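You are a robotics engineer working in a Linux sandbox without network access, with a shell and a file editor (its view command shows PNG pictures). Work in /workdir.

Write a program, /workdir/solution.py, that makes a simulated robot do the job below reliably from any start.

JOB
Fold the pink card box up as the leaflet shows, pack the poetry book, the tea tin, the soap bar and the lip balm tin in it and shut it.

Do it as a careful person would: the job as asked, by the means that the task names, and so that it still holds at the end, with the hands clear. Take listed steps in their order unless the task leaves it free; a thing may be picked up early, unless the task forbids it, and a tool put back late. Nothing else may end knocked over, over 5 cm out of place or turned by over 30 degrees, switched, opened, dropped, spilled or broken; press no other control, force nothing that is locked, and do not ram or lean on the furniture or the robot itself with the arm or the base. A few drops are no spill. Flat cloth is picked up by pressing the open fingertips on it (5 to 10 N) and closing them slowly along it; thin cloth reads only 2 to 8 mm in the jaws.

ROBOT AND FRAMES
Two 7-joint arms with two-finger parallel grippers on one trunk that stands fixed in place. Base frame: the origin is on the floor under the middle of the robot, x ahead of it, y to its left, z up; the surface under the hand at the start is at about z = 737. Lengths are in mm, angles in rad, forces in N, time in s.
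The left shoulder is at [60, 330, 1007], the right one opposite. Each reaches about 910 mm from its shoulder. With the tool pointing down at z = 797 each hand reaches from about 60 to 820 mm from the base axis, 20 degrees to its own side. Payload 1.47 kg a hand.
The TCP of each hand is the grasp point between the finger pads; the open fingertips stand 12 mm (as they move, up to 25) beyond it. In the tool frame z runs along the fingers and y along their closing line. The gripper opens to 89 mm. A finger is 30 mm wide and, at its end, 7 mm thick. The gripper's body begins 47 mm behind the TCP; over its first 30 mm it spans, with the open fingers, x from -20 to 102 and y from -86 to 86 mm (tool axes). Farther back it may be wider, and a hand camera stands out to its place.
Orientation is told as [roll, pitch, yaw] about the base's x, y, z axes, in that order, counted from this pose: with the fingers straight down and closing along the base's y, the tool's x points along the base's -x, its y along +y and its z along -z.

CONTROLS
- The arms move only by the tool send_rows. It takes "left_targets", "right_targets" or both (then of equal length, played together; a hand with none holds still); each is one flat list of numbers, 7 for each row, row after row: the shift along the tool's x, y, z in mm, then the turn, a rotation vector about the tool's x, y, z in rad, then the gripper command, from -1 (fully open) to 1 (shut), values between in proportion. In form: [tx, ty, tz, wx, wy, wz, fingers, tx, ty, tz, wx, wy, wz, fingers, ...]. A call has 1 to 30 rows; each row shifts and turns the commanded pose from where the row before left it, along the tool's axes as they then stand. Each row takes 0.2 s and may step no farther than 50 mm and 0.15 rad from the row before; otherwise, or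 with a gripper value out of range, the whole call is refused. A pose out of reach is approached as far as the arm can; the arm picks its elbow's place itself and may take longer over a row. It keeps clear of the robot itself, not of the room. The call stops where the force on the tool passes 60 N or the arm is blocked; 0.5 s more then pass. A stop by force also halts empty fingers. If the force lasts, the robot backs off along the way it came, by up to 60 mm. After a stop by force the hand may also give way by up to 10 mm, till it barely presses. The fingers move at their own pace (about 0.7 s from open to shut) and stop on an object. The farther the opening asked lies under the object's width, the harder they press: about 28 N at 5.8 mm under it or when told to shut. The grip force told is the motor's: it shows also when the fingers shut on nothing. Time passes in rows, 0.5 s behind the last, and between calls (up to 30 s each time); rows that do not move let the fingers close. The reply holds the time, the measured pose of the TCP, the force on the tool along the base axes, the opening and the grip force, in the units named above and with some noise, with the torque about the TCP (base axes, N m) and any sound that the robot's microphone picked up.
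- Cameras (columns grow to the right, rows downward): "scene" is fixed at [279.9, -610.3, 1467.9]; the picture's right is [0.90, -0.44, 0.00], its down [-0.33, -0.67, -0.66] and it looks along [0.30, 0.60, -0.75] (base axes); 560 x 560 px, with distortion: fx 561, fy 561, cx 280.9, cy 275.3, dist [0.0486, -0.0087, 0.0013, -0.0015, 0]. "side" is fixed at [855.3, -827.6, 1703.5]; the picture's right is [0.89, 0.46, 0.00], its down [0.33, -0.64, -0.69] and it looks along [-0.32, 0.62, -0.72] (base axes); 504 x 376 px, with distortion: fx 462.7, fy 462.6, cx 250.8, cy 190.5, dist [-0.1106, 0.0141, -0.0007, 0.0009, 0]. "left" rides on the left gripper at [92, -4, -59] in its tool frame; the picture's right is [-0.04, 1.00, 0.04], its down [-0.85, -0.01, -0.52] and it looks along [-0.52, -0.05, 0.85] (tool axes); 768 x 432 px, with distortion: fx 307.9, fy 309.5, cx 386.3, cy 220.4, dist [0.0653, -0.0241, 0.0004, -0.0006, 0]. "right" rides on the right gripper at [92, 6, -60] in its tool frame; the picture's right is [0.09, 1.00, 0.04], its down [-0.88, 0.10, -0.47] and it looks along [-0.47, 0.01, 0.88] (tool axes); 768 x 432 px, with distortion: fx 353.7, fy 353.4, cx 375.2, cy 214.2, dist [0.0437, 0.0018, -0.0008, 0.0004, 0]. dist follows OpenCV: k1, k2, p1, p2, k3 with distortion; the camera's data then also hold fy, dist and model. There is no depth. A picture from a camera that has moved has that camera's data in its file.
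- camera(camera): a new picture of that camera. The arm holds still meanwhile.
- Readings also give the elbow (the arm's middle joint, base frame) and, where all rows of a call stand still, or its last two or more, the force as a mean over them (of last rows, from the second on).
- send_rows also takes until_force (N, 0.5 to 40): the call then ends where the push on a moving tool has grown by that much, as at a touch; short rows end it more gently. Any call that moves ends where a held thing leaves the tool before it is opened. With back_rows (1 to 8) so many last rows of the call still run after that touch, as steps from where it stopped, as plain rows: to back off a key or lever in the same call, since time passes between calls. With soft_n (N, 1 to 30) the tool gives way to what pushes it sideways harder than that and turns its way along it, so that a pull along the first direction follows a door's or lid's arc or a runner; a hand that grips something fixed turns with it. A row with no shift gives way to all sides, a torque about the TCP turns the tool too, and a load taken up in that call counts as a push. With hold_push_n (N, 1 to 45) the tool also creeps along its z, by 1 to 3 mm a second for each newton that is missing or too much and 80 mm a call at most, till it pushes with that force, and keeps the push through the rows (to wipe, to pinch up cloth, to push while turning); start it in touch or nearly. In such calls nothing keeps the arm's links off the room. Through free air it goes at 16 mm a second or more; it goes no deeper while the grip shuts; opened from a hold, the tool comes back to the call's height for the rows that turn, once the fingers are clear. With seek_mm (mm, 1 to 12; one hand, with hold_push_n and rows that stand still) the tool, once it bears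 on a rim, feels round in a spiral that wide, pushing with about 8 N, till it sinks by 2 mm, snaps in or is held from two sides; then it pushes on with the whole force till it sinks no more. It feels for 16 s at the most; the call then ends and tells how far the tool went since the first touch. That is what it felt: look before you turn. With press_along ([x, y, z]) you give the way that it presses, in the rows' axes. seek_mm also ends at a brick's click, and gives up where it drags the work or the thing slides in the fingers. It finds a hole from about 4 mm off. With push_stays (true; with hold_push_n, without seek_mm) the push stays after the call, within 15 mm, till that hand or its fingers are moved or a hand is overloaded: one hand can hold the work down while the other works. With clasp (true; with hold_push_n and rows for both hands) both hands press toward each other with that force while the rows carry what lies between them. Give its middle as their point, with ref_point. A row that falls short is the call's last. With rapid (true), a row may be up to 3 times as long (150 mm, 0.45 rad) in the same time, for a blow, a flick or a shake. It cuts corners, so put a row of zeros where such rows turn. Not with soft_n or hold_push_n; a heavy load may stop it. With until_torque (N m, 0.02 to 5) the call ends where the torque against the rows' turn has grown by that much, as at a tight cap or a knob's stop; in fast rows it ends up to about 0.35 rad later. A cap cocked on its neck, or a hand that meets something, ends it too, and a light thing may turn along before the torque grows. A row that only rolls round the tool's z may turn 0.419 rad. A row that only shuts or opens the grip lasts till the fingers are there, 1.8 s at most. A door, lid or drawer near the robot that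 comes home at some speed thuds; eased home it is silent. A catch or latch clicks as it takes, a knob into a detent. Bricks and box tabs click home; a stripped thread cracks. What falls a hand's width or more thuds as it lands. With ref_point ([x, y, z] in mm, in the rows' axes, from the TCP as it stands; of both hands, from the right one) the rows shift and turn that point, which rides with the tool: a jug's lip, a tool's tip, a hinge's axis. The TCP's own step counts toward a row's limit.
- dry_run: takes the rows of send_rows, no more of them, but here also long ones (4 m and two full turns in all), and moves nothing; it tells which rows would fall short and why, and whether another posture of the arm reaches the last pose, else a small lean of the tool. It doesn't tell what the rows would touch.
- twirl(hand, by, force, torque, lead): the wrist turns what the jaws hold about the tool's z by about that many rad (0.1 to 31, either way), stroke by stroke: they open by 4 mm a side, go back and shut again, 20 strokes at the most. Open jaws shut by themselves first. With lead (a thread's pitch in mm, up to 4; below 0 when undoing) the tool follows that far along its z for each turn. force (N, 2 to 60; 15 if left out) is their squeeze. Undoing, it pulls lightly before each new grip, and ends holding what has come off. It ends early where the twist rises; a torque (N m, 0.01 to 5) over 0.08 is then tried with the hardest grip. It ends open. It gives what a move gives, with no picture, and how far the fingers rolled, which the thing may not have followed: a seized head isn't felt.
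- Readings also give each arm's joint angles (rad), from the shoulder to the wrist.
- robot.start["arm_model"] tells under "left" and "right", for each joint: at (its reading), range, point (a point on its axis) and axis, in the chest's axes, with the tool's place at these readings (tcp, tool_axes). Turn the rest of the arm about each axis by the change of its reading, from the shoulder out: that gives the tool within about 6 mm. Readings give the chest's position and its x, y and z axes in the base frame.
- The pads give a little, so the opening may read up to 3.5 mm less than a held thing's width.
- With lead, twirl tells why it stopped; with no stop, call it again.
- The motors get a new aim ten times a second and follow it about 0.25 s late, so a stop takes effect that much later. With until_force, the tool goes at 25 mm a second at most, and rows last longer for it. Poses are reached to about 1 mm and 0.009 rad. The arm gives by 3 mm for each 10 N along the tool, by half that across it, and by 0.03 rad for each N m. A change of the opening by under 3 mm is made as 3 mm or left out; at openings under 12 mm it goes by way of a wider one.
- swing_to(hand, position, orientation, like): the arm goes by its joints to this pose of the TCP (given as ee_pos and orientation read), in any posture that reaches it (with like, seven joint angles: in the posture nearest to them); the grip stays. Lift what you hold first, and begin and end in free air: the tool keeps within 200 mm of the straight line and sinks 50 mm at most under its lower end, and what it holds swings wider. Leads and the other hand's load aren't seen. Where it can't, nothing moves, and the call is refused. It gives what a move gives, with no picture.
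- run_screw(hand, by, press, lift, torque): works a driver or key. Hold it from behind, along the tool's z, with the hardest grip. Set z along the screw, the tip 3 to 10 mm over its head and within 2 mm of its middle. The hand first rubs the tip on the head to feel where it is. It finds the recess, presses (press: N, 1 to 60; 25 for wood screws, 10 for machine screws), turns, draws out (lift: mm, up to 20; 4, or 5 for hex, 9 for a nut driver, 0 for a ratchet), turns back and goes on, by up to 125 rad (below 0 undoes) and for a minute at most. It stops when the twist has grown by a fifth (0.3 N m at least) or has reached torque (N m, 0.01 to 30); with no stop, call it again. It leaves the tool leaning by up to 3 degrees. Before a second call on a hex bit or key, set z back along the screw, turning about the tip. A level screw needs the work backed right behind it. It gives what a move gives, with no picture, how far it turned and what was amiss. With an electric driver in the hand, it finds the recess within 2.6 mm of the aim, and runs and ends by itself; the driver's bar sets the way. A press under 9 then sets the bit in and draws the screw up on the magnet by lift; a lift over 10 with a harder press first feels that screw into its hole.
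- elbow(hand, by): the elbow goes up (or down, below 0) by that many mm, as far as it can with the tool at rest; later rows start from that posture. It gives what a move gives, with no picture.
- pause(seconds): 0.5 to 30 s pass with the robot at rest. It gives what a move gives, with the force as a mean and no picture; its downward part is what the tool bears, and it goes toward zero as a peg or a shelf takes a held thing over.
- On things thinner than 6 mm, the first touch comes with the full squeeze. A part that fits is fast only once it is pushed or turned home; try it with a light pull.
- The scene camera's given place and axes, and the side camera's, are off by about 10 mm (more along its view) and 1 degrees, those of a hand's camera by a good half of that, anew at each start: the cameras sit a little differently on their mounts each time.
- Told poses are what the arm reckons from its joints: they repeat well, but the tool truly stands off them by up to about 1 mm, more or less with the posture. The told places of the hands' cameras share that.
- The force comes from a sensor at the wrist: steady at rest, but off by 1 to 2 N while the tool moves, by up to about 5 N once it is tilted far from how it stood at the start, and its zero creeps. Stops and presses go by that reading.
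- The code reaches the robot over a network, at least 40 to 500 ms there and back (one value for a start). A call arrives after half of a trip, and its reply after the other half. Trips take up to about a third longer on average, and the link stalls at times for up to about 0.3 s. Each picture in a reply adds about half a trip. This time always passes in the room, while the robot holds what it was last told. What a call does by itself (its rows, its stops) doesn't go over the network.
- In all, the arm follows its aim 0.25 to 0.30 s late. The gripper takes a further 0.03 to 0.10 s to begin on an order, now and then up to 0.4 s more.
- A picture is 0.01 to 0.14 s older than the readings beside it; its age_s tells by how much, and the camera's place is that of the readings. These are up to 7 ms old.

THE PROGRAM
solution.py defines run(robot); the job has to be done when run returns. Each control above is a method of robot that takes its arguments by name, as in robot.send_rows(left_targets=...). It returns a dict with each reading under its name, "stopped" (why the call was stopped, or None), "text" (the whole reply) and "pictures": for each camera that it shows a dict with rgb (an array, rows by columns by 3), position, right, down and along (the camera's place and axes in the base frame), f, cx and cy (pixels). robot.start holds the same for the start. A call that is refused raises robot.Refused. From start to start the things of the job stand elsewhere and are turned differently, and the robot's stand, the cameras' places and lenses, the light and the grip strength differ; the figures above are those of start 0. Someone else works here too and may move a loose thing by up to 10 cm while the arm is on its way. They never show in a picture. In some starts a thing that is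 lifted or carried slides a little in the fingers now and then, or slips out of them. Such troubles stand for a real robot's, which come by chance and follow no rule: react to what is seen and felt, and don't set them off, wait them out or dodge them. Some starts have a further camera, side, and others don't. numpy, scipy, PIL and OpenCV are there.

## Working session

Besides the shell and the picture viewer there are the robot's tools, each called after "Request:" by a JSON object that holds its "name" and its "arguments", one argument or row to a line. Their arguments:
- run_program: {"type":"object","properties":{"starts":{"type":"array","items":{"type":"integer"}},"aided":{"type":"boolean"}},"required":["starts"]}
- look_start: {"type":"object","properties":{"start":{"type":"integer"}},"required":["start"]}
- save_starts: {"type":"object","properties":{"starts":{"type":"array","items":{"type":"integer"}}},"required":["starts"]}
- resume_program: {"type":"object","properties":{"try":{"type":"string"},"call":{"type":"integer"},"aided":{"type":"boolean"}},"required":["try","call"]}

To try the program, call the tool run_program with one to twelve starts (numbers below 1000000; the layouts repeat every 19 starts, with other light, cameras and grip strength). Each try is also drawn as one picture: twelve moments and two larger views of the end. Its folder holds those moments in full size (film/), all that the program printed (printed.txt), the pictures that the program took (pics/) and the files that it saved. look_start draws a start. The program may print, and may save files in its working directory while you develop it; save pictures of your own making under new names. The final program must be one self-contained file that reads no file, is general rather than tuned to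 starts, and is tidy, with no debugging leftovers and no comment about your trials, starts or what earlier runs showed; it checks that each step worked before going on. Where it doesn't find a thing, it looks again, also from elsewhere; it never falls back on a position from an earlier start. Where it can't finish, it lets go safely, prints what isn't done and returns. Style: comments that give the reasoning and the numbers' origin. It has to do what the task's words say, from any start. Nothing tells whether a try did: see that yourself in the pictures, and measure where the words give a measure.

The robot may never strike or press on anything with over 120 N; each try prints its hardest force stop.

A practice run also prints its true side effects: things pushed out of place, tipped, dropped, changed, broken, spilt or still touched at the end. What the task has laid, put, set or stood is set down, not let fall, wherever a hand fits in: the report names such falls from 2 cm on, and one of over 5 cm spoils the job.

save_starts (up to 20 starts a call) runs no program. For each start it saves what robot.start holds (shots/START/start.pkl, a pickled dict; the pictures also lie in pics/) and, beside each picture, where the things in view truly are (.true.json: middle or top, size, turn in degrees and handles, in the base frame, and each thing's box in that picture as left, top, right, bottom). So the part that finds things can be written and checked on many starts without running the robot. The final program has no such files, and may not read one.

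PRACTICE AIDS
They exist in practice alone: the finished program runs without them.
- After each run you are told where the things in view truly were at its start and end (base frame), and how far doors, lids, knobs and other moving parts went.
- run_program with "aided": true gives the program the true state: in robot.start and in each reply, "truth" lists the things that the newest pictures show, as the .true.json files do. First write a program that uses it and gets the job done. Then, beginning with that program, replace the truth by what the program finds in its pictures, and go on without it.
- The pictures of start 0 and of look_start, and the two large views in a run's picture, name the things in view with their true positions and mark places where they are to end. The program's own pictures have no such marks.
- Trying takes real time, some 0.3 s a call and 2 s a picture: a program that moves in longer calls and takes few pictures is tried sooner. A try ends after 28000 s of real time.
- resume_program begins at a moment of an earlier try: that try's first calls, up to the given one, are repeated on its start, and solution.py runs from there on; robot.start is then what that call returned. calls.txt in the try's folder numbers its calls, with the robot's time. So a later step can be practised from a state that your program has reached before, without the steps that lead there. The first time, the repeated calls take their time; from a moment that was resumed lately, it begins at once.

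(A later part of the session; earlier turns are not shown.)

```bash
cd /workdir && cat src/35_bench.py
```

```text
# ----------------------------------------------------------------------------
# The work place
# ----------------------------------------------------------------------------

TABLE_GUESS = 740  # the table's height to within 15 mm, till it is felt
ROOM = Frame([0, 0, 0], -90)  # lies as the box is to lie: u to the right, v ahead
# Lookouts as (ahead, aside, the left camera's heading), mirrored for the right hand.
# The first three see the table from three sides, which shows up the cameras' errors.
LOOKOUTS = (270, 160, 270), (560, 160, 90), (480, 230, 180), (520, 420, 130), (330, 420, 60)
LOOKOUT_Z = 1050  # the fingertips pass 50 mm over the leaflet
HAND_BODY = np.array(list(product((-55, 45), (-50, 50), (-250, -50))))  # corners, in tool axes
PAD_OPENING = 32  # a finger is stiffest against a push on its pad when nearly shut


def under_camera(pose):
    heading = bearing(pose.rot[:, 0])
    return patch_of(rectangle(pose.pos[:2] + 90 * unit(heading), heading, (60, 60)))


class Bench:
    """What is known of the table, the box and the gifts, and the moves that all steps share."""

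    def __init__(self, robot):
        self.robot, self.arms = robot, Arms(robot)
        self.cameras = {}
        self.table = Frame([0, 0, TABLE_GUESS], 0)
        self.top = self.clutter = None  # maps of the table top and of what stands about
        self.box, self.bends = None, {}
        self.gifts = {}        # those that are not packed yet
        self.taken = -SIDE_U   # how far along u the packed ones fill the box
        self.pins = {}         # hand: (pose, force) while it holds the box down

    def picture(self, hand):
        return self.robot.camera(camera=hand)['pictures'][hand]

    def look(self, *hands):
        others = [self.arms.measured(OTHER[hand]) for hand in hands]
        return [View(self.picture(hand), self.cameras[hand]).hide(other.pos + HAND_BODY @ other.rot.T)
                for hand, other in zip(hands, others)]

    def to_lookout(self, ahead, aside, heading):
        self.fly({'left': ROOM.pose([-aside, ahead, LOOKOUT_Z], heading),
                  'right': ROOM.pose([aside, ahead, LOOKOUT_Z], 180 - heading)})

    def survey(self):
        """Find the flat blank, calibrate the cameras on its outline, and map what is round it."""
        pictures = {hand: [] for hand in HANDS}
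        for count, lookout in enumerate(2 * LOOKOUTS, 1):
            self.to_lookout(*lookout)
            pictures = {hand: pictures[hand][-2:] + [self.picture(hand)] for hand in HANDS}
            if count >= 3:
                self.cameras = {hand: Camera(pictures[hand]) for hand in HANDS}
                views = [View(p, self.cameras[hand]) for hand in HANDS for p in pictures[hand]]
                box = find_box(views, TABLE_GUESS, {})
                box, _, share = fit_box(views, box, {}, self.cameras.values())
                dbg.log('survey', round(share, 2))  #D
                if share > .88:
                    break
        else:
            raise Unfinished('the flat box is nowhere to be seen')
        z = self.feel_table(box)
        self.box, _, _ = fit_box(views, Frame([*box.origin[:2], z], box.yaw), {}, self.cameras.values())
        self.top, empty = map_table(views, self.box)
        for name in GIFTS:
            self.gifts[name] = find_gift(views, name, z) or self.seek(name)
        # Before the table's near edge there is free air, from the robot's stand on.
        air = (np.cumsum(self.top, axis=1) == 0) & (GRID[..., 0] > 175)
        self.clutter = grown(grown(~(empty | air | grown(self.gift_map(), 25 / CELL)), -2), 2)
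        dbg.seen(self, views, 1)  #D

    def calibrate(self):
        """Calibrate the cameras again, from as near and as many sides as they are to work from."""
        views = []
        for aside, h, outward in (170, 210, 90), (150, 110, 0), (170, 170, -35):
            self.fly({hand: self.box.pose([k * aside, 10, h], 90 - k * outward, width=PAD_OPENING)
                      for hand, k in SIGN.items()})
            self.arms.wait(.5)
            views += self.look(*HANDS)
        errors = {camera: camera.error for camera in self.cameras.values()}
        box, _, share = fit_box(views, self.box, {}, errors)
        dbg.log('calibrate', [(c.error - e).round(2).tolist() for c, e in errors.items()])  #D
        if share > .8:
            self.box = box
            dbg.seen(self, views, share)  #D
        else:
            dbg.seen(self, views, share, box)  #D
            for camera, error in errors.items():
                camera.error = error

    def feel_table(self, box):
        """Touch the blank's floor with either hand, as their heights read up to 3 mm apart."""
        arms, heights = self.arms, {}
        spots = box.base(list(product((-70, 70), (-20, 20), [0])))
        for hand in HANDS:
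            spot = min(spots, key=lambda spot: np.linalg.norm(spot - SHOULDER[hand]))
            near, deep = (ROOM.pose(ROOM.local(spot + [0, 0, h]), OUTWARD[hand]) for h in (40, -30))
            self.step_aside(OTHER[hand])
            self.fly({hand: raised(near, 100)})
            self.fly({hand: near})
            if arms.move({hand: deep}, step=2, until_force=4):
                raise Unfinished('the table is not felt')
            heights[hand] = arms.tip(hand)[2] - CARD
        z = np.mean(list(heights.values()))
        dbg.log('heights', heights)  #D
        self.table = Frame([0, 0, z], 0)
        for hand in HANDS:
            arms.bias[hand] = z - heights[hand]
            arms.resync(hand)
        self.withdraw(160)
        return z

    def seek(self, name):
        """Look for a gift all over the table."""
        self.withdraw(160)
        for lookout in LOOKOUTS[2:] + LOOKOUTS[:2]:
            self.to_lookout(*lookout)
            gift = find_gift(self.look(*HANDS), name, self.table.origin[2])
            if gift:
                return gift
        raise Unfinished(f'the {name} is nowhere to be seen')

    def gift_map(self, but=None):
        return patch_of(*(rectangle(*gift) for name, gift in self.gifts.items() if name != but))

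    def gifts_in(self, zone):
        return [name for name, gift in self.gifts.items() if zone[patch_of(rectangle(*gift))].any()]

    def strain(self, hand, pose):
        """A cost for coming near the end of the arm's reach, of joint 7's range, or to clutter."""
        spare, heading = spare_reach(hand, pose), bearing(pose.rot[:, 0])
        homeward = abs(wrap(heading - bearing(SHOULDER[hand] - pose.pos)))  # joint 7 ends at 0
        return (10000 * (spare < 10) - spare + 1000 * (homeward < 50) - homeward / 4
                + 400 * self.clutter[under_camera(pose)].mean())

    def locate(self, folded=()):
        """Find the box and the gifts anew. `folded`: the angles that creases should have got.

        The free hands look from where they are, then from beside the box, then from afar.
        """
        after = self.bends | dict(folded)
        z = self.table.origin[2]
        for vantage in 'here', 'beside', *LOOKOUTS[2::-1]:
            if vantage == 'beside':
                self.stand_back(self.free_hands())
            elif vantage in LOOKOUTS:
                self.withdraw(160)
                self.to_lookout(*vantage)
            views = self.look(*self.free_hands())
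            start = find_box(views, z, after) if vantage in LOOKOUTS else self.box
            box, bends, share = fit_box(views, *follow_box(views, start, self.bends, after))
            if share > .7:
                self.box, self.bends = box, bends
                self.gifts = {name: find_gift(views, name, z, gift) or gift
                              for name, gift in self.gifts.items()}
                dbg.seen(self, views, share)  #D
                return
            dbg.seen(self, views, share, box, bends)  #D
        raise Unfinished('the box does not look as it should')

    def free_hands(self):
        return [hand for hand in HANDS if hand not in self.pins]

    def lies_at(self, place):
        return (np.linalg.norm(place.local(self.box.origin)) < 5
                and abs(wrap(place.yaw - self.box.yaw)) < 2)

    def fly(self, goals, step=40):
        if not self.arms.fly({hand: within_reach(hand, pose) for hand, pose in goals.items()}, step):
            raise Unfinished('a hand does not reach its place')

    def work(self, hand, poses, loads=0, **options):
        """Move a hand through poses, braced for the loads (u, v, h) that it is to bear.

        A pinning hand is braced for the same loads the other way, as the table is
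        too slippery to take them.
        """
        arms = self.arms
        poses = [poses] if isinstance(poses, Pose) else poses
        loads = np.broadcast_to(loads, (len(poses), 3)) @ self.box.axes.T
        paths = {pinner: [arms.braced(pinner, pose, np.array([*-load[:2], press])) for load in loads]
                 for pinner, (pose, press) in self.pins.items()}
        paths[hand] = [arms.braced(hand, pose, load) for pose, load in zip(poses, loads)]
        for _ in range(4):
            if arms.move(paths, **options):
                return
            # Card springing off a finger is taken for a dropped thing: go on from there.
            if 'held thing' not in str(arms.reply['stopped']):
                break
            done = np.argmin([arms.miss(hand, pose) for pose in paths[hand]])
            paths = {name: path[done:] for name, path in paths.items()}
        dbg.show(self, 'STOP', *HANDS)  #D
        raise Unfinished(f"the {hand} hand was stopped: {arms.reply['stopped'] or 'out of reach'}")

    def press(self, hand, uv, heading, lean, force, top=CARD):
        """Come down slowly with the shut fingers on the box, at the height `top`, and stay."""
        rot = self.box.pose([0, 0, 0], heading, lean).rot
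        low = top + 15 * abs(rot[2, 0]) + 7 * abs(rot[2, 1])  # a corner of the tips leads
        near, touch = (self.box.pose([*uv, low + h], heading, lean) for h in (6, 0))
        if not self.arms.move({hand: near}, step=5, until_force=force / 2):
            raise Unfinished('something is in the way of the hand that presses')
        self.work(hand, [touch, touch], [[0, 0, 0], [0, 0, force]], step=3, settle=1)
        self.pins[hand] = touch, force
        dbg.show(self, 'press', hand)  #D
        if self.arms.force(hand)[2] < force / 2:
            raise Unfinished('the card is not where the hand presses')

    def pin(self, hand, uv, heading, lean, lookout):
        """Hold the blank down with one hand, and see from the other where it then lies."""
        def pinned():
            return hand in self.pins and np.linalg.norm(self.box.local(self.arms.tip(hand))[:2] - uv) < 6

        for _ in range(4):
            if pinned():
                return
            self.withdraw()
            self.fly({hand: self.box.pose([*uv, 130], heading, lean), OTHER[hand]: lookout()})
            self.fly({hand: self.box.pose([*uv, WALL + 20], heading, lean)})
            self.press(hand, uv, heading, lean, 30)
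            self.locate()
        if not pinned():
            raise Unfinished('the box does not stay where it is')

    def stand_back(self, hands=HANDS):
        """Hands off the box and beside it, where their cameras see all of it."""
        self.withdraw(160, hands)
        self.fly({hand: self.box.pose([170 * SIGN[hand], 40, 200], OUTWARD[hand]) for hand in hands})

    def step_aside(self, hand):
        """Both hands up and over the open lid, and this one out to its side."""
        self.withdraw(160)
        self.fly({hand: ROOM.pose([SIGN[hand] * 400, 330, LOOKOUT_Z - 50], OUTWARD[hand])})

    def straighten_arms(self):
        for hand in HANDS:
            if self.arms.twisted(hand):
                dbg.log('TWISTED', hand, self.arms.reply[hand + '_joint angles'])  #D
                self.step_aside(OTHER[hand])
                self.fly({hand: ROOM.pose([SIGN[hand] * 300, 380, LOOKOUT_Z])})
                self.arms.untwist(hand)
                dbg.log('TWISTED now', hand, self.arms.reply[hand + '_joint angles'])  #D

    def withdraw(self, height=130, hands=HANDS):
        """Take the load off pinning hands, then lift the hands straight up."""
        for hand in hands:
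            if hand in self.pins:
                self.work(hand, self.pins.pop(hand)[0], step=6)
        rises = {hand: height - self.table.local(self.arms.tip(hand))[2] for hand in hands}
        if max(rises.values()) > 5:
            self.fly({hand: raised(self.arms.aim[hand], max(rise, 0)) for hand, rise in rises.items()})
```

```bash
cd /workdir && cat src/40_fold.py
```

```text
# ----------------------------------------------------------------------------
# Folding: one hand pins the blank to the table, the other one bends a panel
# ----------------------------------------------------------------------------

def pad_poses(bench, crease, out, heading):
    """Poses for a finger's pad that faces a crease from the direction `out`."""
    def pose(reach, h, lean=8):
        tip = [*(crease + reach * unit(out)), h]
        return bench.box.pose(tip, heading, lean * unit(out), PAD_OPENING, unit(out))
    return pose


def prise(bench, hand, pad, out, length, stiff):
    """Bend up a panel that lies flat, so that a finger gets under it afterwards.

    No finger fits under flat card. So the pad's lower edge pushes on the card's
    edge, toward the crease, and takes it up by friction. `stiff` is the force
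    that bends the panel; with a friction of 0.4 to 0.9, the push has to be up to three
    times that. Bent by 50 degrees, the panel stays up by about 20.
    """
    arms = bench.arms
    way, up = np.array([*unit(out), 0]), np.array([0, 0, 1])
    arc = np.array([2, 4, 6, 9, 12, 16, 22, 30, 40, 50])
    radial = np.outer(cosd(arc), way) + np.outer(sind(arc), up)
    rising = np.outer(-sind(arc), way) + np.outer(cosd(arc), up)
    pin = bench.pins[OTHER[hand]]
    for push, down in (stiff + 8, 5), (stiff + 11, 5), (stiff + 14, 8), (stiff + 14, 5):
        # The pin holds by friction on both faces of the card, 0.4 together at the least.
        # Past about 45 N, its arm gives so far that it counts as blocked.
        bench.pins[OTHER[hand]] = pin[0], np.clip(push / .36, pin[1], 41)
        bench.fly({hand: pad(length + 7, 12)})
        unloaded = arms.force(hand)
        bench.work(hand, [pad(length + 7, 0), pad(length, 0), pad(length, 0)],
                   [down * up, down * up + 2 * way, down * up + push * way], step=3, settle=1)
        dbg.show(bench, 'in', hand)  #D
        # The pad now tells where the edge is, better than the camera did.
        outward, felt = bench.box.axes @ way, arms.measured(hand)
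        off = (felt.pos - pad(length, 0).pos) @ outward + (felt.width - PAD_OPENING) / 2
        dbg.log('   off', round(off, 1))  #D
        bench.box = shifted(bench.box, np.clip(off, -4, 4) * outward)
        bench.work(hand, [pad(length * cosd(a), 1 + length * sind(a)) for a in arc],
                   push * radial - stiff * np.minimum(arc / 16, 1)[:, None] * rising,
                   step=2.5, settle=1)
        dbg.show(bench, 'lifted', hand)  #D
        held = np.linalg.norm(arms.force(hand) - unloaded) > .7 * stiff
        bench.pins[OTHER[hand]] = pin
        bench.work(hand, pad(length + 4, length * sind(arc[-1])), step=8)
        if held:
            return
    raise Unfinished('a panel does not come up from the table')


def fold_panel(bench, hand, pad, out, length, stiff, angle):
    """Push a raised panel over to `angle` and keep it there till the crease has set."""
    def at(a):
        # The pad bears on the panel's edge with 9 mm to spare, later on its face.
        lean = np.interp(a, [15, 50, 90, 140], [8, 14, 14, 0])
        edge = length * unit(a) + CARD / 2 * np.array([sind(a), 1 - cosd(a)])
        reach, h = edge - 9 * unit(max(a, 90 - lean))
        return pad(reach, max(h, 3), lean)

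    arc = np.linspace(15, angle, 12)
    loads = [stiff * np.array([*(sind(a) * unit(out)), max(-cosd(a), 0)]) for a in arc]
    bench.fly({hand: pad(length + 4, .7 * length)})
    bench.work(hand, pad(length + 4, 3), step=5)
    bench.work(hand, [at(a) for a in arc], loads, step=6)
    bench.arms.wait(6)
    dbg.show(bench, 'over', hand)  #D
    bench.work(hand, [at(a) for a in np.linspace(angle, angle / 2, 4)] + [pad(.8 * length, 70)], step=12)
    bench.withdraw(hands=[hand])


def fold_side(bench, hand):
    """Card springs back by 40 % of its bend, so a side goes far over to stay upright."""
    k, out = SIGN[hand], OUTWARD[hand]
    pad = pad_poses(bench, (k * SIDE_U, 0), out, 90)
    bench.pin(OTHER[hand], (-55 * k, 0), 90, (-12 * k, 0), lambda: pad(WALL + 7, 160))
    if bench.bends.get(hand + ' side', 0) < 15:
        prise(bench, hand, pad, out, WALL, 2.7)
    fold_panel(bench, hand, pad, out, WALL, 2.7, 158)
    # On the way over, its ears meet the card below and get bent outward.
    bench.stand_back([hand])
    bench.locate({hand + ' side': 88, hand + ' front ear': -25, hand + ' back ear': -25})


def fold_ears(bench, hand):
    """Sweep both ears of a side inward with the shut fingers, and as far over.

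    The hand leans back and pushes low down: higher up it would lever the side
    inward, and the ear's tip would dip into the slot in the floor.
    """
    k = SIGN[hand]

    def at(end, a, up=0):
        # The fingers, 30 by 26 mm, just touch the ear 10 mm from its tip.
        clear = 15 * abs(cosd(a)) + 13 * abs(sind(a)) + CARD / 2
        u, v = (46 if end < 0 else 40.5) * unit(90 + a) + clear * unit(a)
        tip = [k * (SIDE_U + u), end * (EAR_V + v), np.interp(a, [45, 115, 158], [6, 11, 7]) + up]
        return bench.box.pose(tip, OUTWARD[hand], (-3 * k, 9 * end))

    def sweep(end, name):
        """False if the ear has caught, as the whole box then turns instead."""
        bench.pin(OTHER[hand], (-42 * k, 12), 90, (-18 * k, 15), lambda: at(-1, -58, 150))
        place = bench.box
        bench.fly({hand: at(end, -58, 64)})
        bench.work(hand, at(end, -58, 8), step=20)
        bench.work(hand, [at(end, a) for a in np.linspace(-55, 158, 15)], step=8)
        bench.arms.wait(3)
        dbg.show(bench, 'ear', hand)  #D
        bench.work(hand, [at(end, a) for a in (135, 110, 90, 72)] + [at(end, 72, 60)], step=14)
        bench.fly({hand: bench.box.pose([120 * k, 0, 160], OUTWARD[hand])})
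        bench.locate({name: 87})
        return bench.lies_at(place)

    for end, name in (-1, hand + ' front ear'), (1, hand + ' back ear'):
        if not any(sweep(end, name) for _ in range(3)):
            raise Unfinished(f'the {name} catches on the way in')


def fold_front_wall(bench, hand):
    """Raise the front wall, with the inner wall still standing on top of it."""
    k = SIGN[hand]
    pad = pad_poses(bench, (18 * k, -WALL_V), 270, OUTWARD[hand])
    bench.pin(OTHER[hand], (-42 * k, 12), 90, (-18 * k, 15), lambda: pad(100, 160))
    bench.fly({hand: pad(100, 80)})
    # Friction first kinks the strip at its double crease, 47 mm from the edge;
    # the push is nearly in line with the pin, so the blank does not turn.
    if bench.bends.get('front wall', 0) < 10 and bench.bends.get('wall top', 0) < 10:
        prise(bench, hand, pad_poses(bench, (-20 * k, -99), 270, OUTWARD[hand]), 270, 47, 4.5)
    bench.work(hand, [pad(100, 25), pad(100, 10)], step=12)
    bench.work(hand, pad(100, 3), step=4)
    bench.work(hand, [pad(*p) for p in ((84, 3), (80, 13), (76, 25), (69, 38), (58, 52))], step=5)
    bench.work(hand, [pad(*p, 10) for p in ((38, 65), (15, 74), (-8, 76), (-19, 75))], step=8)
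    bench.arms.wait(2)
    dbg.show(bench, 'step4', hand)  #D
    bench.work(hand, [pad(10, 74, 10), pad(40, 66, 15), pad(60, 66, 15), pad(60, 100, 15)], step=15)
    bench.fly({hand: bench.box.pose([120 * k, -40, 160], OUTWARD[hand])})


def roll_inner_wall(bench, hand):
    """Roll the inner wall over the ears and keep it down by pinning the floor before it."""
    k = SIGN[hand]

    def at(wall, bend, press=5, beyond=0):
        """The fingers on the inner wall, `bend` degrees on from a front wall at `wall`."""
        slope = wall + bend - 90
        lean = np.interp(slope, [-40, 0, 110, 170], [-30, -15, -15, 5])
        along, normal = unit(90 - slope), unit(180 - slope)
        corners = np.array([(7, 0), (-7, 0), (-13, 7), (13, 7)]) @ turn([0, 0, lean])[:2, :2]
        point = (np.array([-WALL_V, CARD / 2]) + WALL * unit(180 - wall)
                 + 7 * unit(180 - wall - min(.7 * bend, 90))
                 + (np.interp(slope, [0, 45, 90, 180], [24, 31, 33, 36]) + beyond) * along
                 + (CARD / 2 + max(-corners @ normal)) * normal)
        give = press * normal * ([1.3, .5] if press > 0 else 1)
        return bench.box.pose([22 * k, *(point - give)], OUTWARD[hand], (0, lean))

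    bench.pin(OTHER[hand], (-42 * k, 12), 90, (-18 * k, 15),
              lambda: bench.box.pose([120 * k, -40, 160], OUTWARD[hand]))
    bench.fly({hand: raised(at(50, 22, -20, 45), 25)})
    bench.work(hand, [at(50, 22, -20, 45), at(50, 22, -20)])
    bench.work(hand, [at(*p) for p in ((50, 22, 0), (62, 26, 1), (76, 32, 2), (84, 40, 3), (85, 50))], step=6)
    bench.work(hand, [at(*p) for p in ((85, 65), (85, 80), (85, 95), (86, 110), (87, 125),
                                       (88, 140), (89, 155), (90, 166))], step=3)
    dbg.show(bench, 'rolled', hand)  #D
    bench.press(hand, (22 * k, -23), OUTWARD[hand], (8 * k, 0), 20)
    for _ in range(3):
        if not bench.arms.clicked:
            latch_inner_wall(bench, (OTHER[hand], hand))
    bench.stand_back()


def on_front_wall(bench, hand, width, h, outside):
    """The pose for jaws astride the front wall, with the front finger's pad at v = `outside`."""
    k = SIGN[hand]
    return bench.box.pose([60 * k, outside + max(width, 10) / 2, h], OUTWARD[hand], (14 * k, 0), width)


def latch_inner_wall(bench, hands):
    """Pinch the double wall flat, which runs the tabs over their slots, and press them home.

    The hands take turns, so that one of them always keeps the wall from springing open.
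    """
    arms = bench.arms

    def flat():
        return arms.measured(hands[0]).width < 3.5 * CARD  # wall, ear and inner wall

    for hand in hands:
        at = partial(on_front_wall, bench, hand)
        bench.withdraw(70, [hand])
        bench.fly({hand: at(50, 75, -68)})
        bench.work(hand, at(50, 15, -68), step=12)
        closing = [at(width, 9, -58) for width in (36, 28, 22, 16, 10, 0)]
        bench.work(hand, [at(50, 9, -68)] + closing, step=3, settle=3)
        dbg.show(bench, f"pinch g{arms.reply[hand + '_grasp_force']}", hand)  #D
    # The tabs scrape over the floor so hard that it may take both grippers some seconds.
    for _ in range(6):
        if not flat():
            arms.wait(3)
            dbg.show(bench, 'CREEP', hands[0])  #D
    if not flat():
        raise Unfinished('the inner wall does not lie against the front wall')
    middles = {hand: bench.box.local(arms.tip(hand))[1] for hand in hands}  # of the double wall
    arms.move({hand: on_front_wall(bench, hand, 28, 9, v - 14) for hand, v in middles.items()}, settle=3)
    for hand, v in middles.items():
        at, k = partial(on_front_wall, bench, hand), SIGN[hand]
        bench.work(hand, at(28, 62, v - 14), step=14)
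        if not (arms.clicked and bench.pins):
            bench.work(hand, at(0, 62, v - 3), settle=3)
            bench.press(hand, (60 * k, v + 3), OUTWARD[hand], (14 * k, 0), 32, WALL + CARD)


def side_grip(bench, hand, tilt, width, off=0):
    """The pose for gripping a side wall with the tray tipped up about its back crease."""
    front, up = np.array([38, 22.5]) + off * unit(48)
    v, h = front * unit(180 - tilt) + up * unit(90 - tilt)
    return bench.box.pose([SIGN[hand] * SIDE_U, WALL_V + v, CARD / 2 + h], 90,
                          (0, min(tilt, 88) - 42), width)


def grip_side(bench, hand, tilt):
    bench.fly({hand: side_grip(bench, hand, tilt, 34, 80)})
    bench.work(hand, side_grip(bench, hand, tilt, 34), step=14)
    bench.work(hand, side_grip(bench, hand, tilt, 0), settle=3)
    dbg.show(bench, 'grip', hand)  #D
    if not 1 < bench.arms.measured(hand).width < 2 * CARD:
        raise Unfinished('the side wall is not between the fingers')


def release_side(bench, hand, tilt):
    bench.work(hand, side_grip(bench, hand, tilt, 30), settle=3)
    bench.work(hand, side_grip(bench, hand, tilt, 30, 85), step=20)


def fold_back_wall(bench, hand):
    """Fold the back crease by tipping the tray up while the lid stays on the table.

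    The crease springs back to about 45 degrees, where the box rests on its lid.
    That leaves the lid's wings and flap flat, to be folded like the sides.
    """
    k = SIGN[hand]
    bench.pin(OTHER[hand], (-50 * k, WING_V), 90, (-12 * k, 9),
              lambda: bench.box.pose([150 * k, 40, 160]))
    grip_side(bench, hand, 0)
    arc = [*range(10, 90, 10), 87, 92]
    bench.work(hand, [side_grip(bench, hand, a, 0) for a in arc],
               [[0, *7 * unit(210 - a)] for a in arc], step=5, spin=3, settle=1)
    dbg.show(bench, 'up', hand)  #D
    bench.arms.wait(6)
    bench.work(hand, [side_grip(bench, hand, a, 0) for a in (80, 65, 50)], step=5, spin=4)
    release_side(bench, hand, 50)
    bench.fly({hand: bench.box.pose([160 * k, 60, 160], 90 - 45 * k)})


def fold_wing(bench, hand):
    k, out = SIGN[hand], OUTWARD[hand]
    pad = pad_poses(bench, (k * WING_U, WING_V), out, 90)
    bench.pin(OTHER[hand], (-42 * k, 145), 90 + 25 * k, (-18 * k, 0), lambda: pad(WING + 7, 160))
    if bench.bends.get(hand + ' wing', 0) < 15:
        prise(bench, hand, pad, out, WING, 3)
    fold_panel(bench, hand, pad, out, WING, 3.5, 155)


def fold_flap(bench, hand):
    """The flap is bent just past square: its springing against the front wall keeps the lid shut."""
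    k = SIGN[hand]
    middle, aside = (pad_poses(bench, (u * k, FLAP_V), 90, OUTWARD[hand]) for u in (10, 55))
    bench.pin(OTHER[hand], (-42 * k, 145), 90 + 25 * k, (-18 * k, 0), lambda: aside(0, 160))
    bench.fly({hand: middle(FLAP + 7, 70)})
    if bench.bends.get('flap', 0) < 15:
        prise(bench, hand, middle, 90, FLAP, 5.5)
    fold_panel(bench, hand, aside, 90, FLAP, 4.5, 104)


def tip_tray_down(bench, hand):
    """Tip the box from its lid back onto its floor."""
    k, tilt = SIGN[hand], bench.bends['tray']
    bench.withdraw()
    bench.fly({OTHER[hand]: bench.box.pose([-220 * k, 40, 200], OUTWARD[OTHER[hand]])})
    grip_side(bench, hand, tilt)
    bench.work(hand, [side_grip(bench, hand, a, 0) for a in np.linspace(tilt, 0, 4)],
               step=5, spin=4, settle=1)
    release_side(bench, hand, 0)
    bench.stand_back()


def shut_lid(bench, hand):
    """One hand brings the lid over, while the other holds the tray and then tucks the flap in."""
    k, front, box = SIGN[hand], OTHER[hand], bench.box
    hinge = np.array([WALL_V, WALL + CARD / 2])

    def behind(wall, below, off=0):
        """The fingers' front edge on the lid's top corner, `below` their tips."""
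        v, h = (FLAP_V - WALL_V) * unit(wall) + [WALL_V + 17 + off, CARD / 2] - below * unit(80)
        return box.pose([30 * k, v, h], 90, (0, 10))

    def on_lid(slope, reach, lean):
        """The tips' front edge on the lid, `reach` from its hinge, with the back wall upright."""
        v, h = hinge + reach * unit(180 - slope) + CARD / 2 * unit(90 - slope) + 15 * unit(-lean)
        return box.pose([30 * k, v, h], 90, (0, lean))

    def in_front(v, h, lean=8):
        return box.pose([-20 * k, v, h], 270, (0, -lean))

    def on_flap(slope, bend, off=0):
        """The tips' rear edge on the flap. It slides up the flap, so friction bears the lid."""
        way = 180 - slope + bend
        return in_front(*(hinge + LID * unit(180 - slope) + (CARD / 2 + off) * unit(way - 90)
                          + np.interp(bend, [55, 105], [28, 22]) * unit(way) - 15 * unit(8)))

    wall = bench.bends['back wall']
    bench.withdraw(200)
    bench.fly({hand: box.pose([100 * k, -30, 200]), front: box.pose([-150 * k, -60, 150], 270)})
    bench.fly({hand: behind(wall, -60, 15), front: in_front(-66, 90, 21)})
    bench.press(front, (-20 * k, -66), 270, (0, -21), 28, WALL + CARD - 9.3)
    bench.work(hand, behind(wall, 35, 15), step=20)
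    bench.work(hand, [behind(*p) for p in ((wall, 35), (60, 30), (80, 26), (98, 24))], step=10)
    dbg.show(bench, 'up', *HANDS)  #D
    way = (75, 72, 12), (66, 52, 16), (57, 34, 20), (48, 22, 25), (36, 22, 25)
    bench.work(hand, [on_lid(*p) for p in way],
               [[0, *130 / reach * unit(115 - slope)] for slope, reach, _ in way], step=5, settle=1)
    # Pressed flat on the lid over its hinge, the fingertips both pin the box and set the lid's slope.
    bench.work(hand, on_lid(30, 22, 30), [0, 1, 20], step=4, settle=1)
    dbg.show(bench, 'pinned', hand)  #D
    # Pressed so steeply, the box would shoot forward: the front hand stays before it as a stop.
    touch, _ = bench.pins.pop(front)
    bench.pins[hand] = on_lid(30, 22, 30), 20
    bench.work(front, [touch] + [in_front(*p, 21) for p in ((-74, 38), (-73, 32), (-70, 25))], step=4)
    bench.pins[hand] = on_lid(19, 22, 19), 20
    bench.work(front, in_front(-70, 13, 21), spin=3, settle=1)
    dbg.show(bench, 'stop', *HANDS)  #D
    bench.work(front, [in_front(-110, 20, 15), on_flap(19, 52, 18)], step=12, settle=1)
    dbg.show(bench, 'free', *HANDS)  #D
    for slope, bend in (20, 58), (23, 74), (25, 90), (24, 109), (21, 109), (18, 107), (15, 105):
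        if bench.arms.force(hand)[2] < 8:
            raise Unfinished('the box has slipped from under the hand on its lid')
        bench.pins[hand] = on_lid(slope, 22, slope), 20
        load = np.interp(bend, [55, 105], [0, 6]) * unit(90 - slope + bend)
        bench.work(front, on_flap(slope, bend), [0, *load], step=4, settle=1)
        if slope not in (21, 18): dbg.show(bench, f'{slope}', *HANDS)  #D
    bench.pins[hand] = on_lid(10, 22, 10), 25
    bench.work(front, on_flap(15, 105, 15), step=6)
    dbg.show(bench, 'off', *HANDS)  #D
    bench.work(front, [in_front(-72, 85), box.pose([-75 * k, -39, 85], 270, (-15 * k, -6))], step=20)
    bench.press(front, (-75 * k, -39), 270, (-15 * k, -6), 12, WALL + CARD)
    bench.arms.wait(10)
    bench.stand_back()
```

```bash
cd /workdir && cat src/50_carry.py src/60_place.py src/70_run.py
```

```text
# ----------------------------------------------------------------------------
# Carrying the gifts
# ----------------------------------------------------------------------------

GRIP_H = 4     # the fingertips over a gift's underside
CARRY_H = 58   # a gift's underside on its way: 12 mm over the box's walls
FINGER = 16    # a finger's thickness as far up as the walls reach
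ROW_END = 92   # along u; beyond it, the lid's wings come down

Grip = namedtuple('Grip', 'hand heading lean')  # heading: of the camera, in the base frame


def span(gift, heading):
    """The gift's size between the jaws."""
    return gift.size[int(abs(wrap(heading - gift.yaw, 180)) < 45)]


def grip_pose(bench, gift, grip):
    """A leaning hand, which reaches farther, leans away from its camera and not across the jaws."""
    return bench.table.pose([*gift.middle, GRIP_H + 12 * sind(grip.lean)], grip.heading,
                            -grip.lean * unit(grip.heading), span(gift, grip.heading))


def view_pose(pose, shift=20):
    """From here the camera looks steeply down on what the hand would take at `pose`."""
    return Pose(pose.pos - pose.rot @ [shift, 0, 120], pose.rot, OPEN)


def in_box(bench, gift):
    u, v, _ = bench.box.local([*gift.middle, 0])
    return 'inner wall' in bench.bends and abs(u) < SIDE_U and abs(v) < WALL_V


def fits_for_packing(name, gift, grip):
    """There is room for fingers before and behind the row of gifts, and round the first one."""
    lengthwise = span(gift, grip.heading) == gift.size[0]
    return not grip.lean and (name == 'lip balm tin' or lengthwise != (name == 'soap bar'))


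def choose_grip(bench, name, packing):
    gift, box = bench.gifts[name], bench.box
    folded = footprint(box, bench.bends) & bool(bench.bends)
    tray, free = (patch_of(box.base([(u, -45, 0), (104, -45, 0), (104, 55, 0), (u, 55, 0)]))
                  for u in (-SIDE_U, bench.taken))
    occupied = bench.gift_map(but=name) | bench.clutter | folded & ~free
    lid = folded & ~grown(tray, 15 / CELL)

    def cost(grip):
        pose = grip_pose(bench, gift, grip)
        aside = (pose.width / 2 + 12) * unit(grip.heading + 90)
        fingers = patch_of(*(rectangle(gift.middle + k * aside, grip.heading, (32, 20))
                             for k in (1, -1)))
        return (bench.strain(grip.hand, raised(pose, CARRY_H)) + 10 * grip.lean
                + 3000 * (occupied[fingers].mean() + lid[under_camera(pose)].mean())
                + 500 * (packing and not fits_for_packing(name, gift, grip)))

    return min((Grip(hand, gift.yaw + a, lean) for hand in HANDS for lean in (0, 20, 35)
                for a in range(0, 360, 15 if name == 'lip balm tin' else 90)), key=cost)


def lower(bench, hand, pose):
    """Go down till something is touched; returns how far short of `pose` that was."""
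    bench.arms.move({hand: pose}, step=4, until_force=5)
    return (bench.arms.measured(hand).pos - pose.pos)[2]


def holds(bench, hand, width):
    return abs(bench.arms.measured(hand).width - width) < 8


def look_at(bench, name, hand, pose, floor=0):
    """See closely a gift that should lie where the hand would take it at `pose`."""
    for shift in 20, -20:
        bench.fly({hand: view_pose(pose, shift)})
        views = bench.look(hand)
        seen = find_gift(views, name, bench.table.origin[2] + floor, bench.gifts[name])
        dbg.gift(bench, views, name, seen)  #D
        if seen:
            return seen
    return None


def pick_up(bench, name, packing):
    """Look closely and take a gift. Returns the grip, or None if it has to be tried anew."""
    grip = choose_grip(bench, name, packing)
    hand, known = grip.hand, bench.gifts[name]
    dbg.log('pick', name, grip.hand, round(grip.heading), grip.lean, known.middle)  #D
    bench.straighten_arms()
    bench.step_aside(OTHER[hand])
    pose = grip_pose(bench, known, grip)
    bench.fly({hand: raised(view_pose(pose), 40)})
    seen = look_at(bench, name, hand, pose)
    bench.gifts[name] = gift = seen or bench.seek(name)
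    twist = 0 if name == 'lip balm tin' else wrap(gift.yaw - known.yaw, 180)
    if not seen or np.linalg.norm(gift.middle - known.middle) > 12 or abs(twist) > 12:
        return None
    grip = grip._replace(heading=grip.heading + twist)
    pose = grip_pose(bench, gift, grip)
    opened = pose._replace(width=pose.width + (8 if in_box(bench, gift) else 16))
    bench.fly({hand: raised(opened, 50)})
    if lower(bench, hand, opened) < 4:
        bench.arms.move({hand: pose._replace(width=0)}, settle=4)
        dbg.show(bench, f'gripped {pose.width:.1f}', hand)  #D
        if holds(bench, hand, pose.width):
            bench.arms.move({hand: raised(pose._replace(width=0), CARRY_H)}, step=10)
            if holds(bench, hand, pose.width):
                return grip
    bench.arms.move({hand: bench.arms.aim[hand]._replace(width=opened.width)}, settle=3)
    return None


def carry(bench, grip, place):
    """Bring the gift in hand over its place, round the open lid. False if it slips out."""
    hand, arms, box = grip.hand, bench.arms, bench.box
    above = raised(grip_pose(bench, place, grip), CARRY_H)
    way = [above._replace(width=0)]
    u, v, h = box.local(arms.aim[hand].pos)
    if v > WALL_V and in_box(bench, place):
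        corners = box.base([(np.sign(u) * max(abs(u), 200), w, h) for w in (v, -20)])
        way = [arms.aim[hand]._replace(pos=corner) for corner in corners] + way
    for pose in way:
        if holds(bench, hand, above.width):
            bench.fly({hand: pose}, step=25)
    return holds(bench, hand, above.width)


def set_down(bench, name, grip, place, floor):
    """Set the gift in hand down at the height `floor`. False if it is lost or meets something."""
    hand, arms = grip.hand, bench.arms
    pose = grip_pose(bench, place, grip)
    if not carry(bench, grip, place):
        dbg.show(bench, 'LOST', hand)  #D
        return False
    short = lower(bench, hand, raised(pose._replace(width=0), floor - 5)) - 5
    dbg.show(bench, f'lowered {short:.1f}', hand)  #D
    # A gift that has slid in the fingers touches a little early, one on another gift 16 mm early.
    arrived = short < 12 and holds(bench, hand, pose.width)
    if arrived:
        arms.move({hand: arms.aim[hand]._replace(width=arms.measured(hand).width + 8)}, settle=3)
    bench.gifts[name] = place
    arms.move({hand: raised(pose, CARRY_H)._replace(width=arms.aim[hand].width)}, step=10)
    return arrived


def park(bench, name, grip, keep_clear):
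    """Set the gift in hand down on the nearest free spot that is in easy reach."""
    def room(mask):
        return CELL * ndimage.distance_transform_edt(~mask)

    gift = bench.gifts[name]
    radius = np.hypot(*gift.size) / 2
    for _ in range(4):
        if not holds(bench, grip.hand, span(gift, grip.heading)):
            return
        # A finger beside the gift needs 25 mm. Only the zone to be kept clear allows no skimping.
        slack = np.min([room(bench.clutter | bench.gift_map(but=name)) - radius - 27,
                        room(~bench.top) - radius - 15, 5 * (room(keep_clear) - radius - 8),
                        685 - np.linalg.norm(GRID - SHOULDER[grip.hand][:2], axis=-1)], axis=0)
        best = np.argmin(np.linalg.norm(GRID - gift.middle, axis=-1) - 100 * np.minimum(slack, 0))
        if slack.flat[best] < -20:
            break
        place = gift._replace(middle=GRID.reshape(-1, 2)[best].astype(float))
        dbg.log('park', name, place.middle, slack.flat[best])  #D
        if set_down(bench, name, grip, place, 0):
            return
        keep_clear = keep_clear | patch_of(rectangle(*place))
    raise Unfinished(f'there is no room to set the {name} down')


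def clear_away(bench, zone):
    """Park the gifts that lie in a zone."""
    for _ in range(12):
        inside = bench.gifts_in(zone)
        if not inside:
            return
        grip = pick_up(bench, inside[0], packing=False)
        if grip:
            park(bench, inside[0], grip, zone)
    raise Unfinished('a gift is still in the way')


def slot(bench, name):
    """A gift's place in the row, which begins a finger's room from the box's left side."""
    length, width = size = bench.gifts[name].size
    spare = ROW_END - bench.taken - sum(gift.size[1] for gift in bench.gifts.values())
    gap = np.clip(spare / len(bench.gifts), 2.5, 6)
    u = max(bench.taken + gap, -SIDE_U + FINGER + 5) + width / 2
    v = max(-WALL_V + 3 * CARD + FINGER + 3 + length / 2, 2)  # a finger fits behind the front wall
    return Gift(bench.box.base([u, v, 0])[:2], bench.box.yaw + 90, size)


def put_in(bench, name, grip):
    """Lay the gift in hand in the box, and see that it lies there clear of the lid's wings."""
    place = slot(bench, name)
    if not set_down(bench, name, grip, place, CARD):
        return False
    seen = look_at(bench, name, grip.hand, grip_pose(bench, place, grip), CARD)
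    bench.stand_back()
    bench.locate()
    bench.gifts[name] = gift = seen or place
    u = bench.box.local([*gift.middle, 0])[0]
    if not in_box(bench, gift) or abs(u) + gift.size[1] / 2 > ROW_END + 5:
        return False
    bench.taken = u + bench.gifts.pop(name).size[1] / 2
    return True


def pack(bench, name):
    """A gift that can't be taken the right way round where it lies is first parked elsewhere."""
    for _ in range(8):
        grip = pick_up(bench, name, packing=True)
        if grip and fits_for_packing(name, bench.gifts[name], grip):
            heading = 270 if name == 'soap bar' else OUTWARD[OTHER[grip.hand]]
            grip = grip._replace(heading=bench.box.yaw + heading)
            if put_in(bench, name, grip):
                return
        if grip:
            park(bench, name, grip, grown(footprint(bench.box, bench.bends), 30 / CELL))
            bench.stand_back()
            bench.locate()
    raise Unfinished(f'the {name} does not get into the box')


# ----------------------------------------------------------------------------
# Laying the blank where both hands can work on it
# ----------------------------------------------------------------------------

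def both_halves(half):
    return np.array([(u, v, 0) for u, v in half] + [(-u, v, 0) for u, v in half[::-1]], float)


# The blank, the room round it that the fingers need while they fold it, and the part
# of it that is pressed on and so has to lie on the table.
BLANK = both_halves([(102, -149), (150, -90), (150, 80), (137, 175), (86, 231)])
FOLDING_ROOM = both_halves([(50, -182), (140, -125), (185, -95), (185, 90), (170, 180), (80, 262)])
BORNE = both_halves([(SIDE_U + 8, -WALL_V - 8), (SIDE_U + 8, FLAP_V)])
# Where the shut fingers stand in the outline's notches with 1 mm to spare, and the way
# out (degrees): between front ear and inner wall, and between back ear and wing.
FRONT_NOTCH, BACK_NOTCH = (120, -115, -45), (137.5, 109, 25)

Hold = namedtuple('Hold', 'notch side heading')


def choose_place(bench):
    """The place with the most reach to spare that has the floor on the table and room round it.

    Returns it with the hand that leads: the one that works at the lid's far end.
    """
    def cost(choice):
        box, lead = choice
        k = SIGN[lead]
        spare = min(spare_reach(lead, box.pose([10 * k, 221, 30], 90, (0, 8))),  # at the flap
                    spare_reach(OTHER[lead], box.pose([-50 * k, WING_V, 30], 90, (-12 * k, 9))))
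        room = patch_of(box.base(FOLDING_ROOM))
        return (np.count_nonzero(patch_of(box.base(BORNE)) & ~bench.top)
                + np.count_nonzero(room & bench.clutter)
                + 30 * np.mean(~bench.top[room]) + 6 * len(bench.gifts_in(room))
                + np.linalg.norm(box.origin - bench.box.origin) / 40
                + abs(box.origin[0] - 400) / 20 + abs(box.origin[1]) / 20 - min(spare, 45))

    # Off the middle, the box turns to face the robot, which keeps both wrists within their range.
    return min(((Frame(bench.table.base([x, y, 0]), -90 + y / 12), lead) for lead in HANDS
                for x in range(370, 481, 6) for y in range(-160, 161, 10)), key=cost)


def plan_slide(bench, goal):
    """Find where the blank has room to turn on its way to `goal`, with the fingers on the table.

    Returns the blank's frames along the way, and the area that it sweeps.
    """
    start, end = (box.base([0, MIDDLE_V, 0]) for box in (bench.box, goal))
    yaws = bench.box.yaw, bench.box.yaw + wrap(goal.yaw - bench.box.yaw)
    clutter = grown(bench.clutter, 9 / CELL)
    off_table = CELL * ndimage.distance_transform_edt(~grown(bench.top, -12 / CELL))
    plans = []
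    for shift in np.mgrid[-20:161:20, -120:121:20, 0:1].reshape(3, -1).T:
        spot = end + shift
        corners = [*start, yaws[0]], [*spot, yaws[0]], [*spot, yaws[1]], [*end, yaws[1]]
        way = [centred(row[:3], row[3]) for a, b, count in zip(corners, corners[1:], (5, 19, 5))
               for row in np.linspace(a, b, count)]
        swept = grown(patch_of(*(box.base(BLANK) for box in way)), 9 / CELL)
        fingers = cell([box.base(both_halves([BACK_NOTCH[:2]])) for box in way])
        cost = (5 * np.count_nonzero(swept & clutter) + 200 * len(bench.gifts_in(swept))
                + 100 * sample(off_table, fingers).max()
                + np.linalg.norm(shift) + np.linalg.norm(spot - start))
        plans.append((cost, way, swept))
    return min(plans, key=lambda plan: plan[0])[1:]


def notch_pose(box, hold, h, out=0):
    u, v = hold.notch[:2] + out * unit(hold.notch[2])
    return box.pose([hold.side * u, v, h], hold.heading)


def choose_holds(bench, way):
    """A notch for each hand, on opposite sides of the blank, so that it is caged between them.

    Returns them with the part of the way that they are good for.
    """
    unsafe = ~grown(bench.top, -9 / CELL) | grown(bench.clutter | bench.gift_map(), 30 / CELL)
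    choices = []
    pairs = (BACK_NOTCH, BACK_NOTCH), (BACK_NOTCH, FRONT_NOTCH), (FRONT_NOTCH, BACK_NOTCH)
    for (a, b), side, first, second in product(pairs, (1, -1), (0, 180), (0, 180)):
        holds = {'left': Hold(a, side, first), 'right': Hold(b, -side, second)}
        poses = {hand: [notch_pose(box, holds[hand], 0) for box in way] for hand in HANDS}
        left, right = (np.array([pose.pos for pose in poses[hand]]) for hand in HANDS)
        apart = (left - right)[:, 1]  # the arms have to stay side by side
        worst = np.maximum.accumulate(
            [*([bench.strain(hand, pose) for pose in poses[hand]] for hand in HANDS),
             3000 * sample(unsafe, cell([left, right])).max(axis=0),
             -5 * np.minimum(apart, 200) + 5000 * (apart < -40)], axis=1).sum(axis=0)
        choices += [(worst[last] - 100 * last, holds, way[:last + 1])
                    for last in range(min(10, len(way) - 1), len(way))]
    return min(choices, key=lambda choice: choice[0])[1:]


def slide(bench, way):
    """Push the blank along by its edges: on its face, the fingertips would only slip."""
    holds, way = choose_holds(bench, way)
    dbg.log('holds', holds, len(way))  #D

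    def poses(box, h, out=0):
        return {hand: notch_pose(box, hold, h, out) for hand, hold in holds.items()}

    bench.withdraw(160)
    bench.fly(poses(way[0], 160, 12))
    bench.locate()
    if bench.lies_at(way[0]):
        way = [bench.box] + way[1:]
        bench.fly(poses(way[0], GIFT_HEIGHT + 8, 12))
        bench.arms.settle(HANDS)
        # The fingertips stay just off the table: dragged over it, they chatter.
        steps = [poses(way[0], .8, 12)] + [poses(box, .8) for box in way]
        if bench.arms.move({hand: [step[hand] for step in steps[:2]] for hand in HANDS}, step=3):
            dbg.show(bench, 'slide', *HANDS)  #D
            bench.arms.move({hand: [step[hand] for step in steps[2:]] for hand in HANDS}, step=10)
        dbg.show(bench, 'slid', *HANDS)  #D
        bench.box = min(way, key=lambda box: bench.arms.miss('left', poses(box, 0)['left']))
        bench.arms.move(poses(bench.box, 6, 6), step=4)
        bench.withdraw(160)
        bench.locate()


def lay_out(bench):
    """Bring the blank to its place, parking gifts that are in its way. Returns the leading hand."""
    goal, lead = choose_place(bench)
    dbg.lead = lead  #D
    dbg.log('goal', goal.origin, round(goal.yaw), lead)  #D
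    for _ in range(10):
        way, swept = plan_slide(bench, goal)
        dbg.log('way', [(way[i].origin[:2], round(way[i].yaw)) for i in (0, 5, 23, -1)], np.count_nonzero(swept & bench.clutter))  #D
        clear_away(bench, swept | patch_of(goal.base(FOLDING_ROOM)))
        bench.straighten_arms()
        if bench.lies_at(goal):
            bench.withdraw(160)
            bench.calibrate()
            return lead
        # The wrists have room to turn by 65 degrees; then the hands take a new hold.
        slide(bench, [box for box in way if abs(wrap(box.yaw - way[0].yaw)) <= 65])
    raise Unfinished('the blank does not slide to where it can be folded')

# ----------------------------------------------------------------------------
# The job
# ----------------------------------------------------------------------------

def let_go(bench):
    """Open a hand that grips card, set a gift down where it is, and lift the hands clear."""
    arms = bench.arms
    for hand in HANDS:
        width = arms.measured(hand).width
        if hand not in bench.pins and width > arms.aim[hand].width + 1:
            if width > 25 and arms.aim[hand].width == 0:
                lower(bench, hand, raised(arms.aim[hand], -bench.table.local(arms.tip(hand))[2]))
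            arms.move({hand: arms.aim[hand]._replace(width=max(width + 8, 30))}, settle=3)
    bench.withdraw(160)


def crease(bench, fold, hand, bends, slack=17):
    """Do a step of the leaflet till the cameras show its creases within `slack` of these angles."""
    for _ in range(3):
        clear_away(bench, patch_of(bench.box.base(FOLDING_ROOM)))
        bench.straighten_arms()
        try:
            fold(bench, hand)
            trouble = None
        except Unfinished as error:
            trouble = error
            dbg.log('TROUBLE', error)  #D
            let_go(bench)
            bench.stand_back()
        # The outline hardly shows how the inner wall stands, but its tabs are heard.
        if fold is roll_inner_wall and bench.arms.clicked:
            bench.bends = bench.bends | bends
        bench.locate(bends)
        wrong = [name for name, angle in bends.items() if abs(bench.bends[name] - angle) > slack]
        if fold is roll_inner_wall and not bench.arms.clicked:
            wrong = ['inner wall']
        if not wrong:
            return
        dbg.log('WRONG', wrong)  #D
    raise trouble or Unfinished(f'the {wrong[0]} does not stay folded')


def steps(lead):
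    """The leaflet's steps, with the angles at which the creases come to rest."""
    other = OTHER[lead]
    for hand in lead, other:
        yield f'fold the {hand} side up', crease, fold_side, hand, {hand + ' side': 88}
    for hand in other, lead:
        yield (f'fold the {hand} ears in', crease, fold_ears, hand,
               {hand + ' front ear': 87, hand + ' back ear': 87})
    yield ('fold the front wall up', crease, fold_front_wall, lead,
           {'front wall': 46, 'wall top': 16, 'inner wall': 6})
    yield ('roll the inner wall in', crease, roll_inner_wall, lead,
           {'front wall': 89, 'wall top': 91, 'inner wall': 88})
    yield 'fold the back wall up', crease, fold_back_wall, lead, {'tray': 46}
    for hand in other, lead:
        yield f'fold the {hand} wing', crease, fold_wing, hand, {hand + ' wing': 90}
    yield 'fold the flap', crease, fold_flap, lead, {'flap': 59}
    yield 'set the box on its floor', crease, tip_tray_down, lead, {'tray': 0, 'back wall': 44}
    for name in GIFTS:
        yield f'pack the {name}', pack, name
    yield 'shut the lid', crease, shut_lid, lead, {'back wall': 88, 'lid': 92, 'flap': 88}, 11


def run(robot):
    robot = dbg.wrap(robot)  #D
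    bench = Bench(robot)
    to_do = list(steps('right'))
    try:
        bench.survey()
        to_do = list(steps(lead=lay_out(bench)))
        while to_do:
            _, step, *arguments = to_do[0]
            dbg.mark(bench, _)  #D
            step(bench, *arguments)
            del to_do[0]
        print('The box is folded, packed and shut.')
    except (Unfinished, robot.Refused) as error:
        print(f'Gave up, as {error}. Not done: ' + ', '.join(what for what, *_ in to_do))
        with suppress(Unfinished, robot.Refused):
            let_go(bench)
    dbg.state()  #D
```

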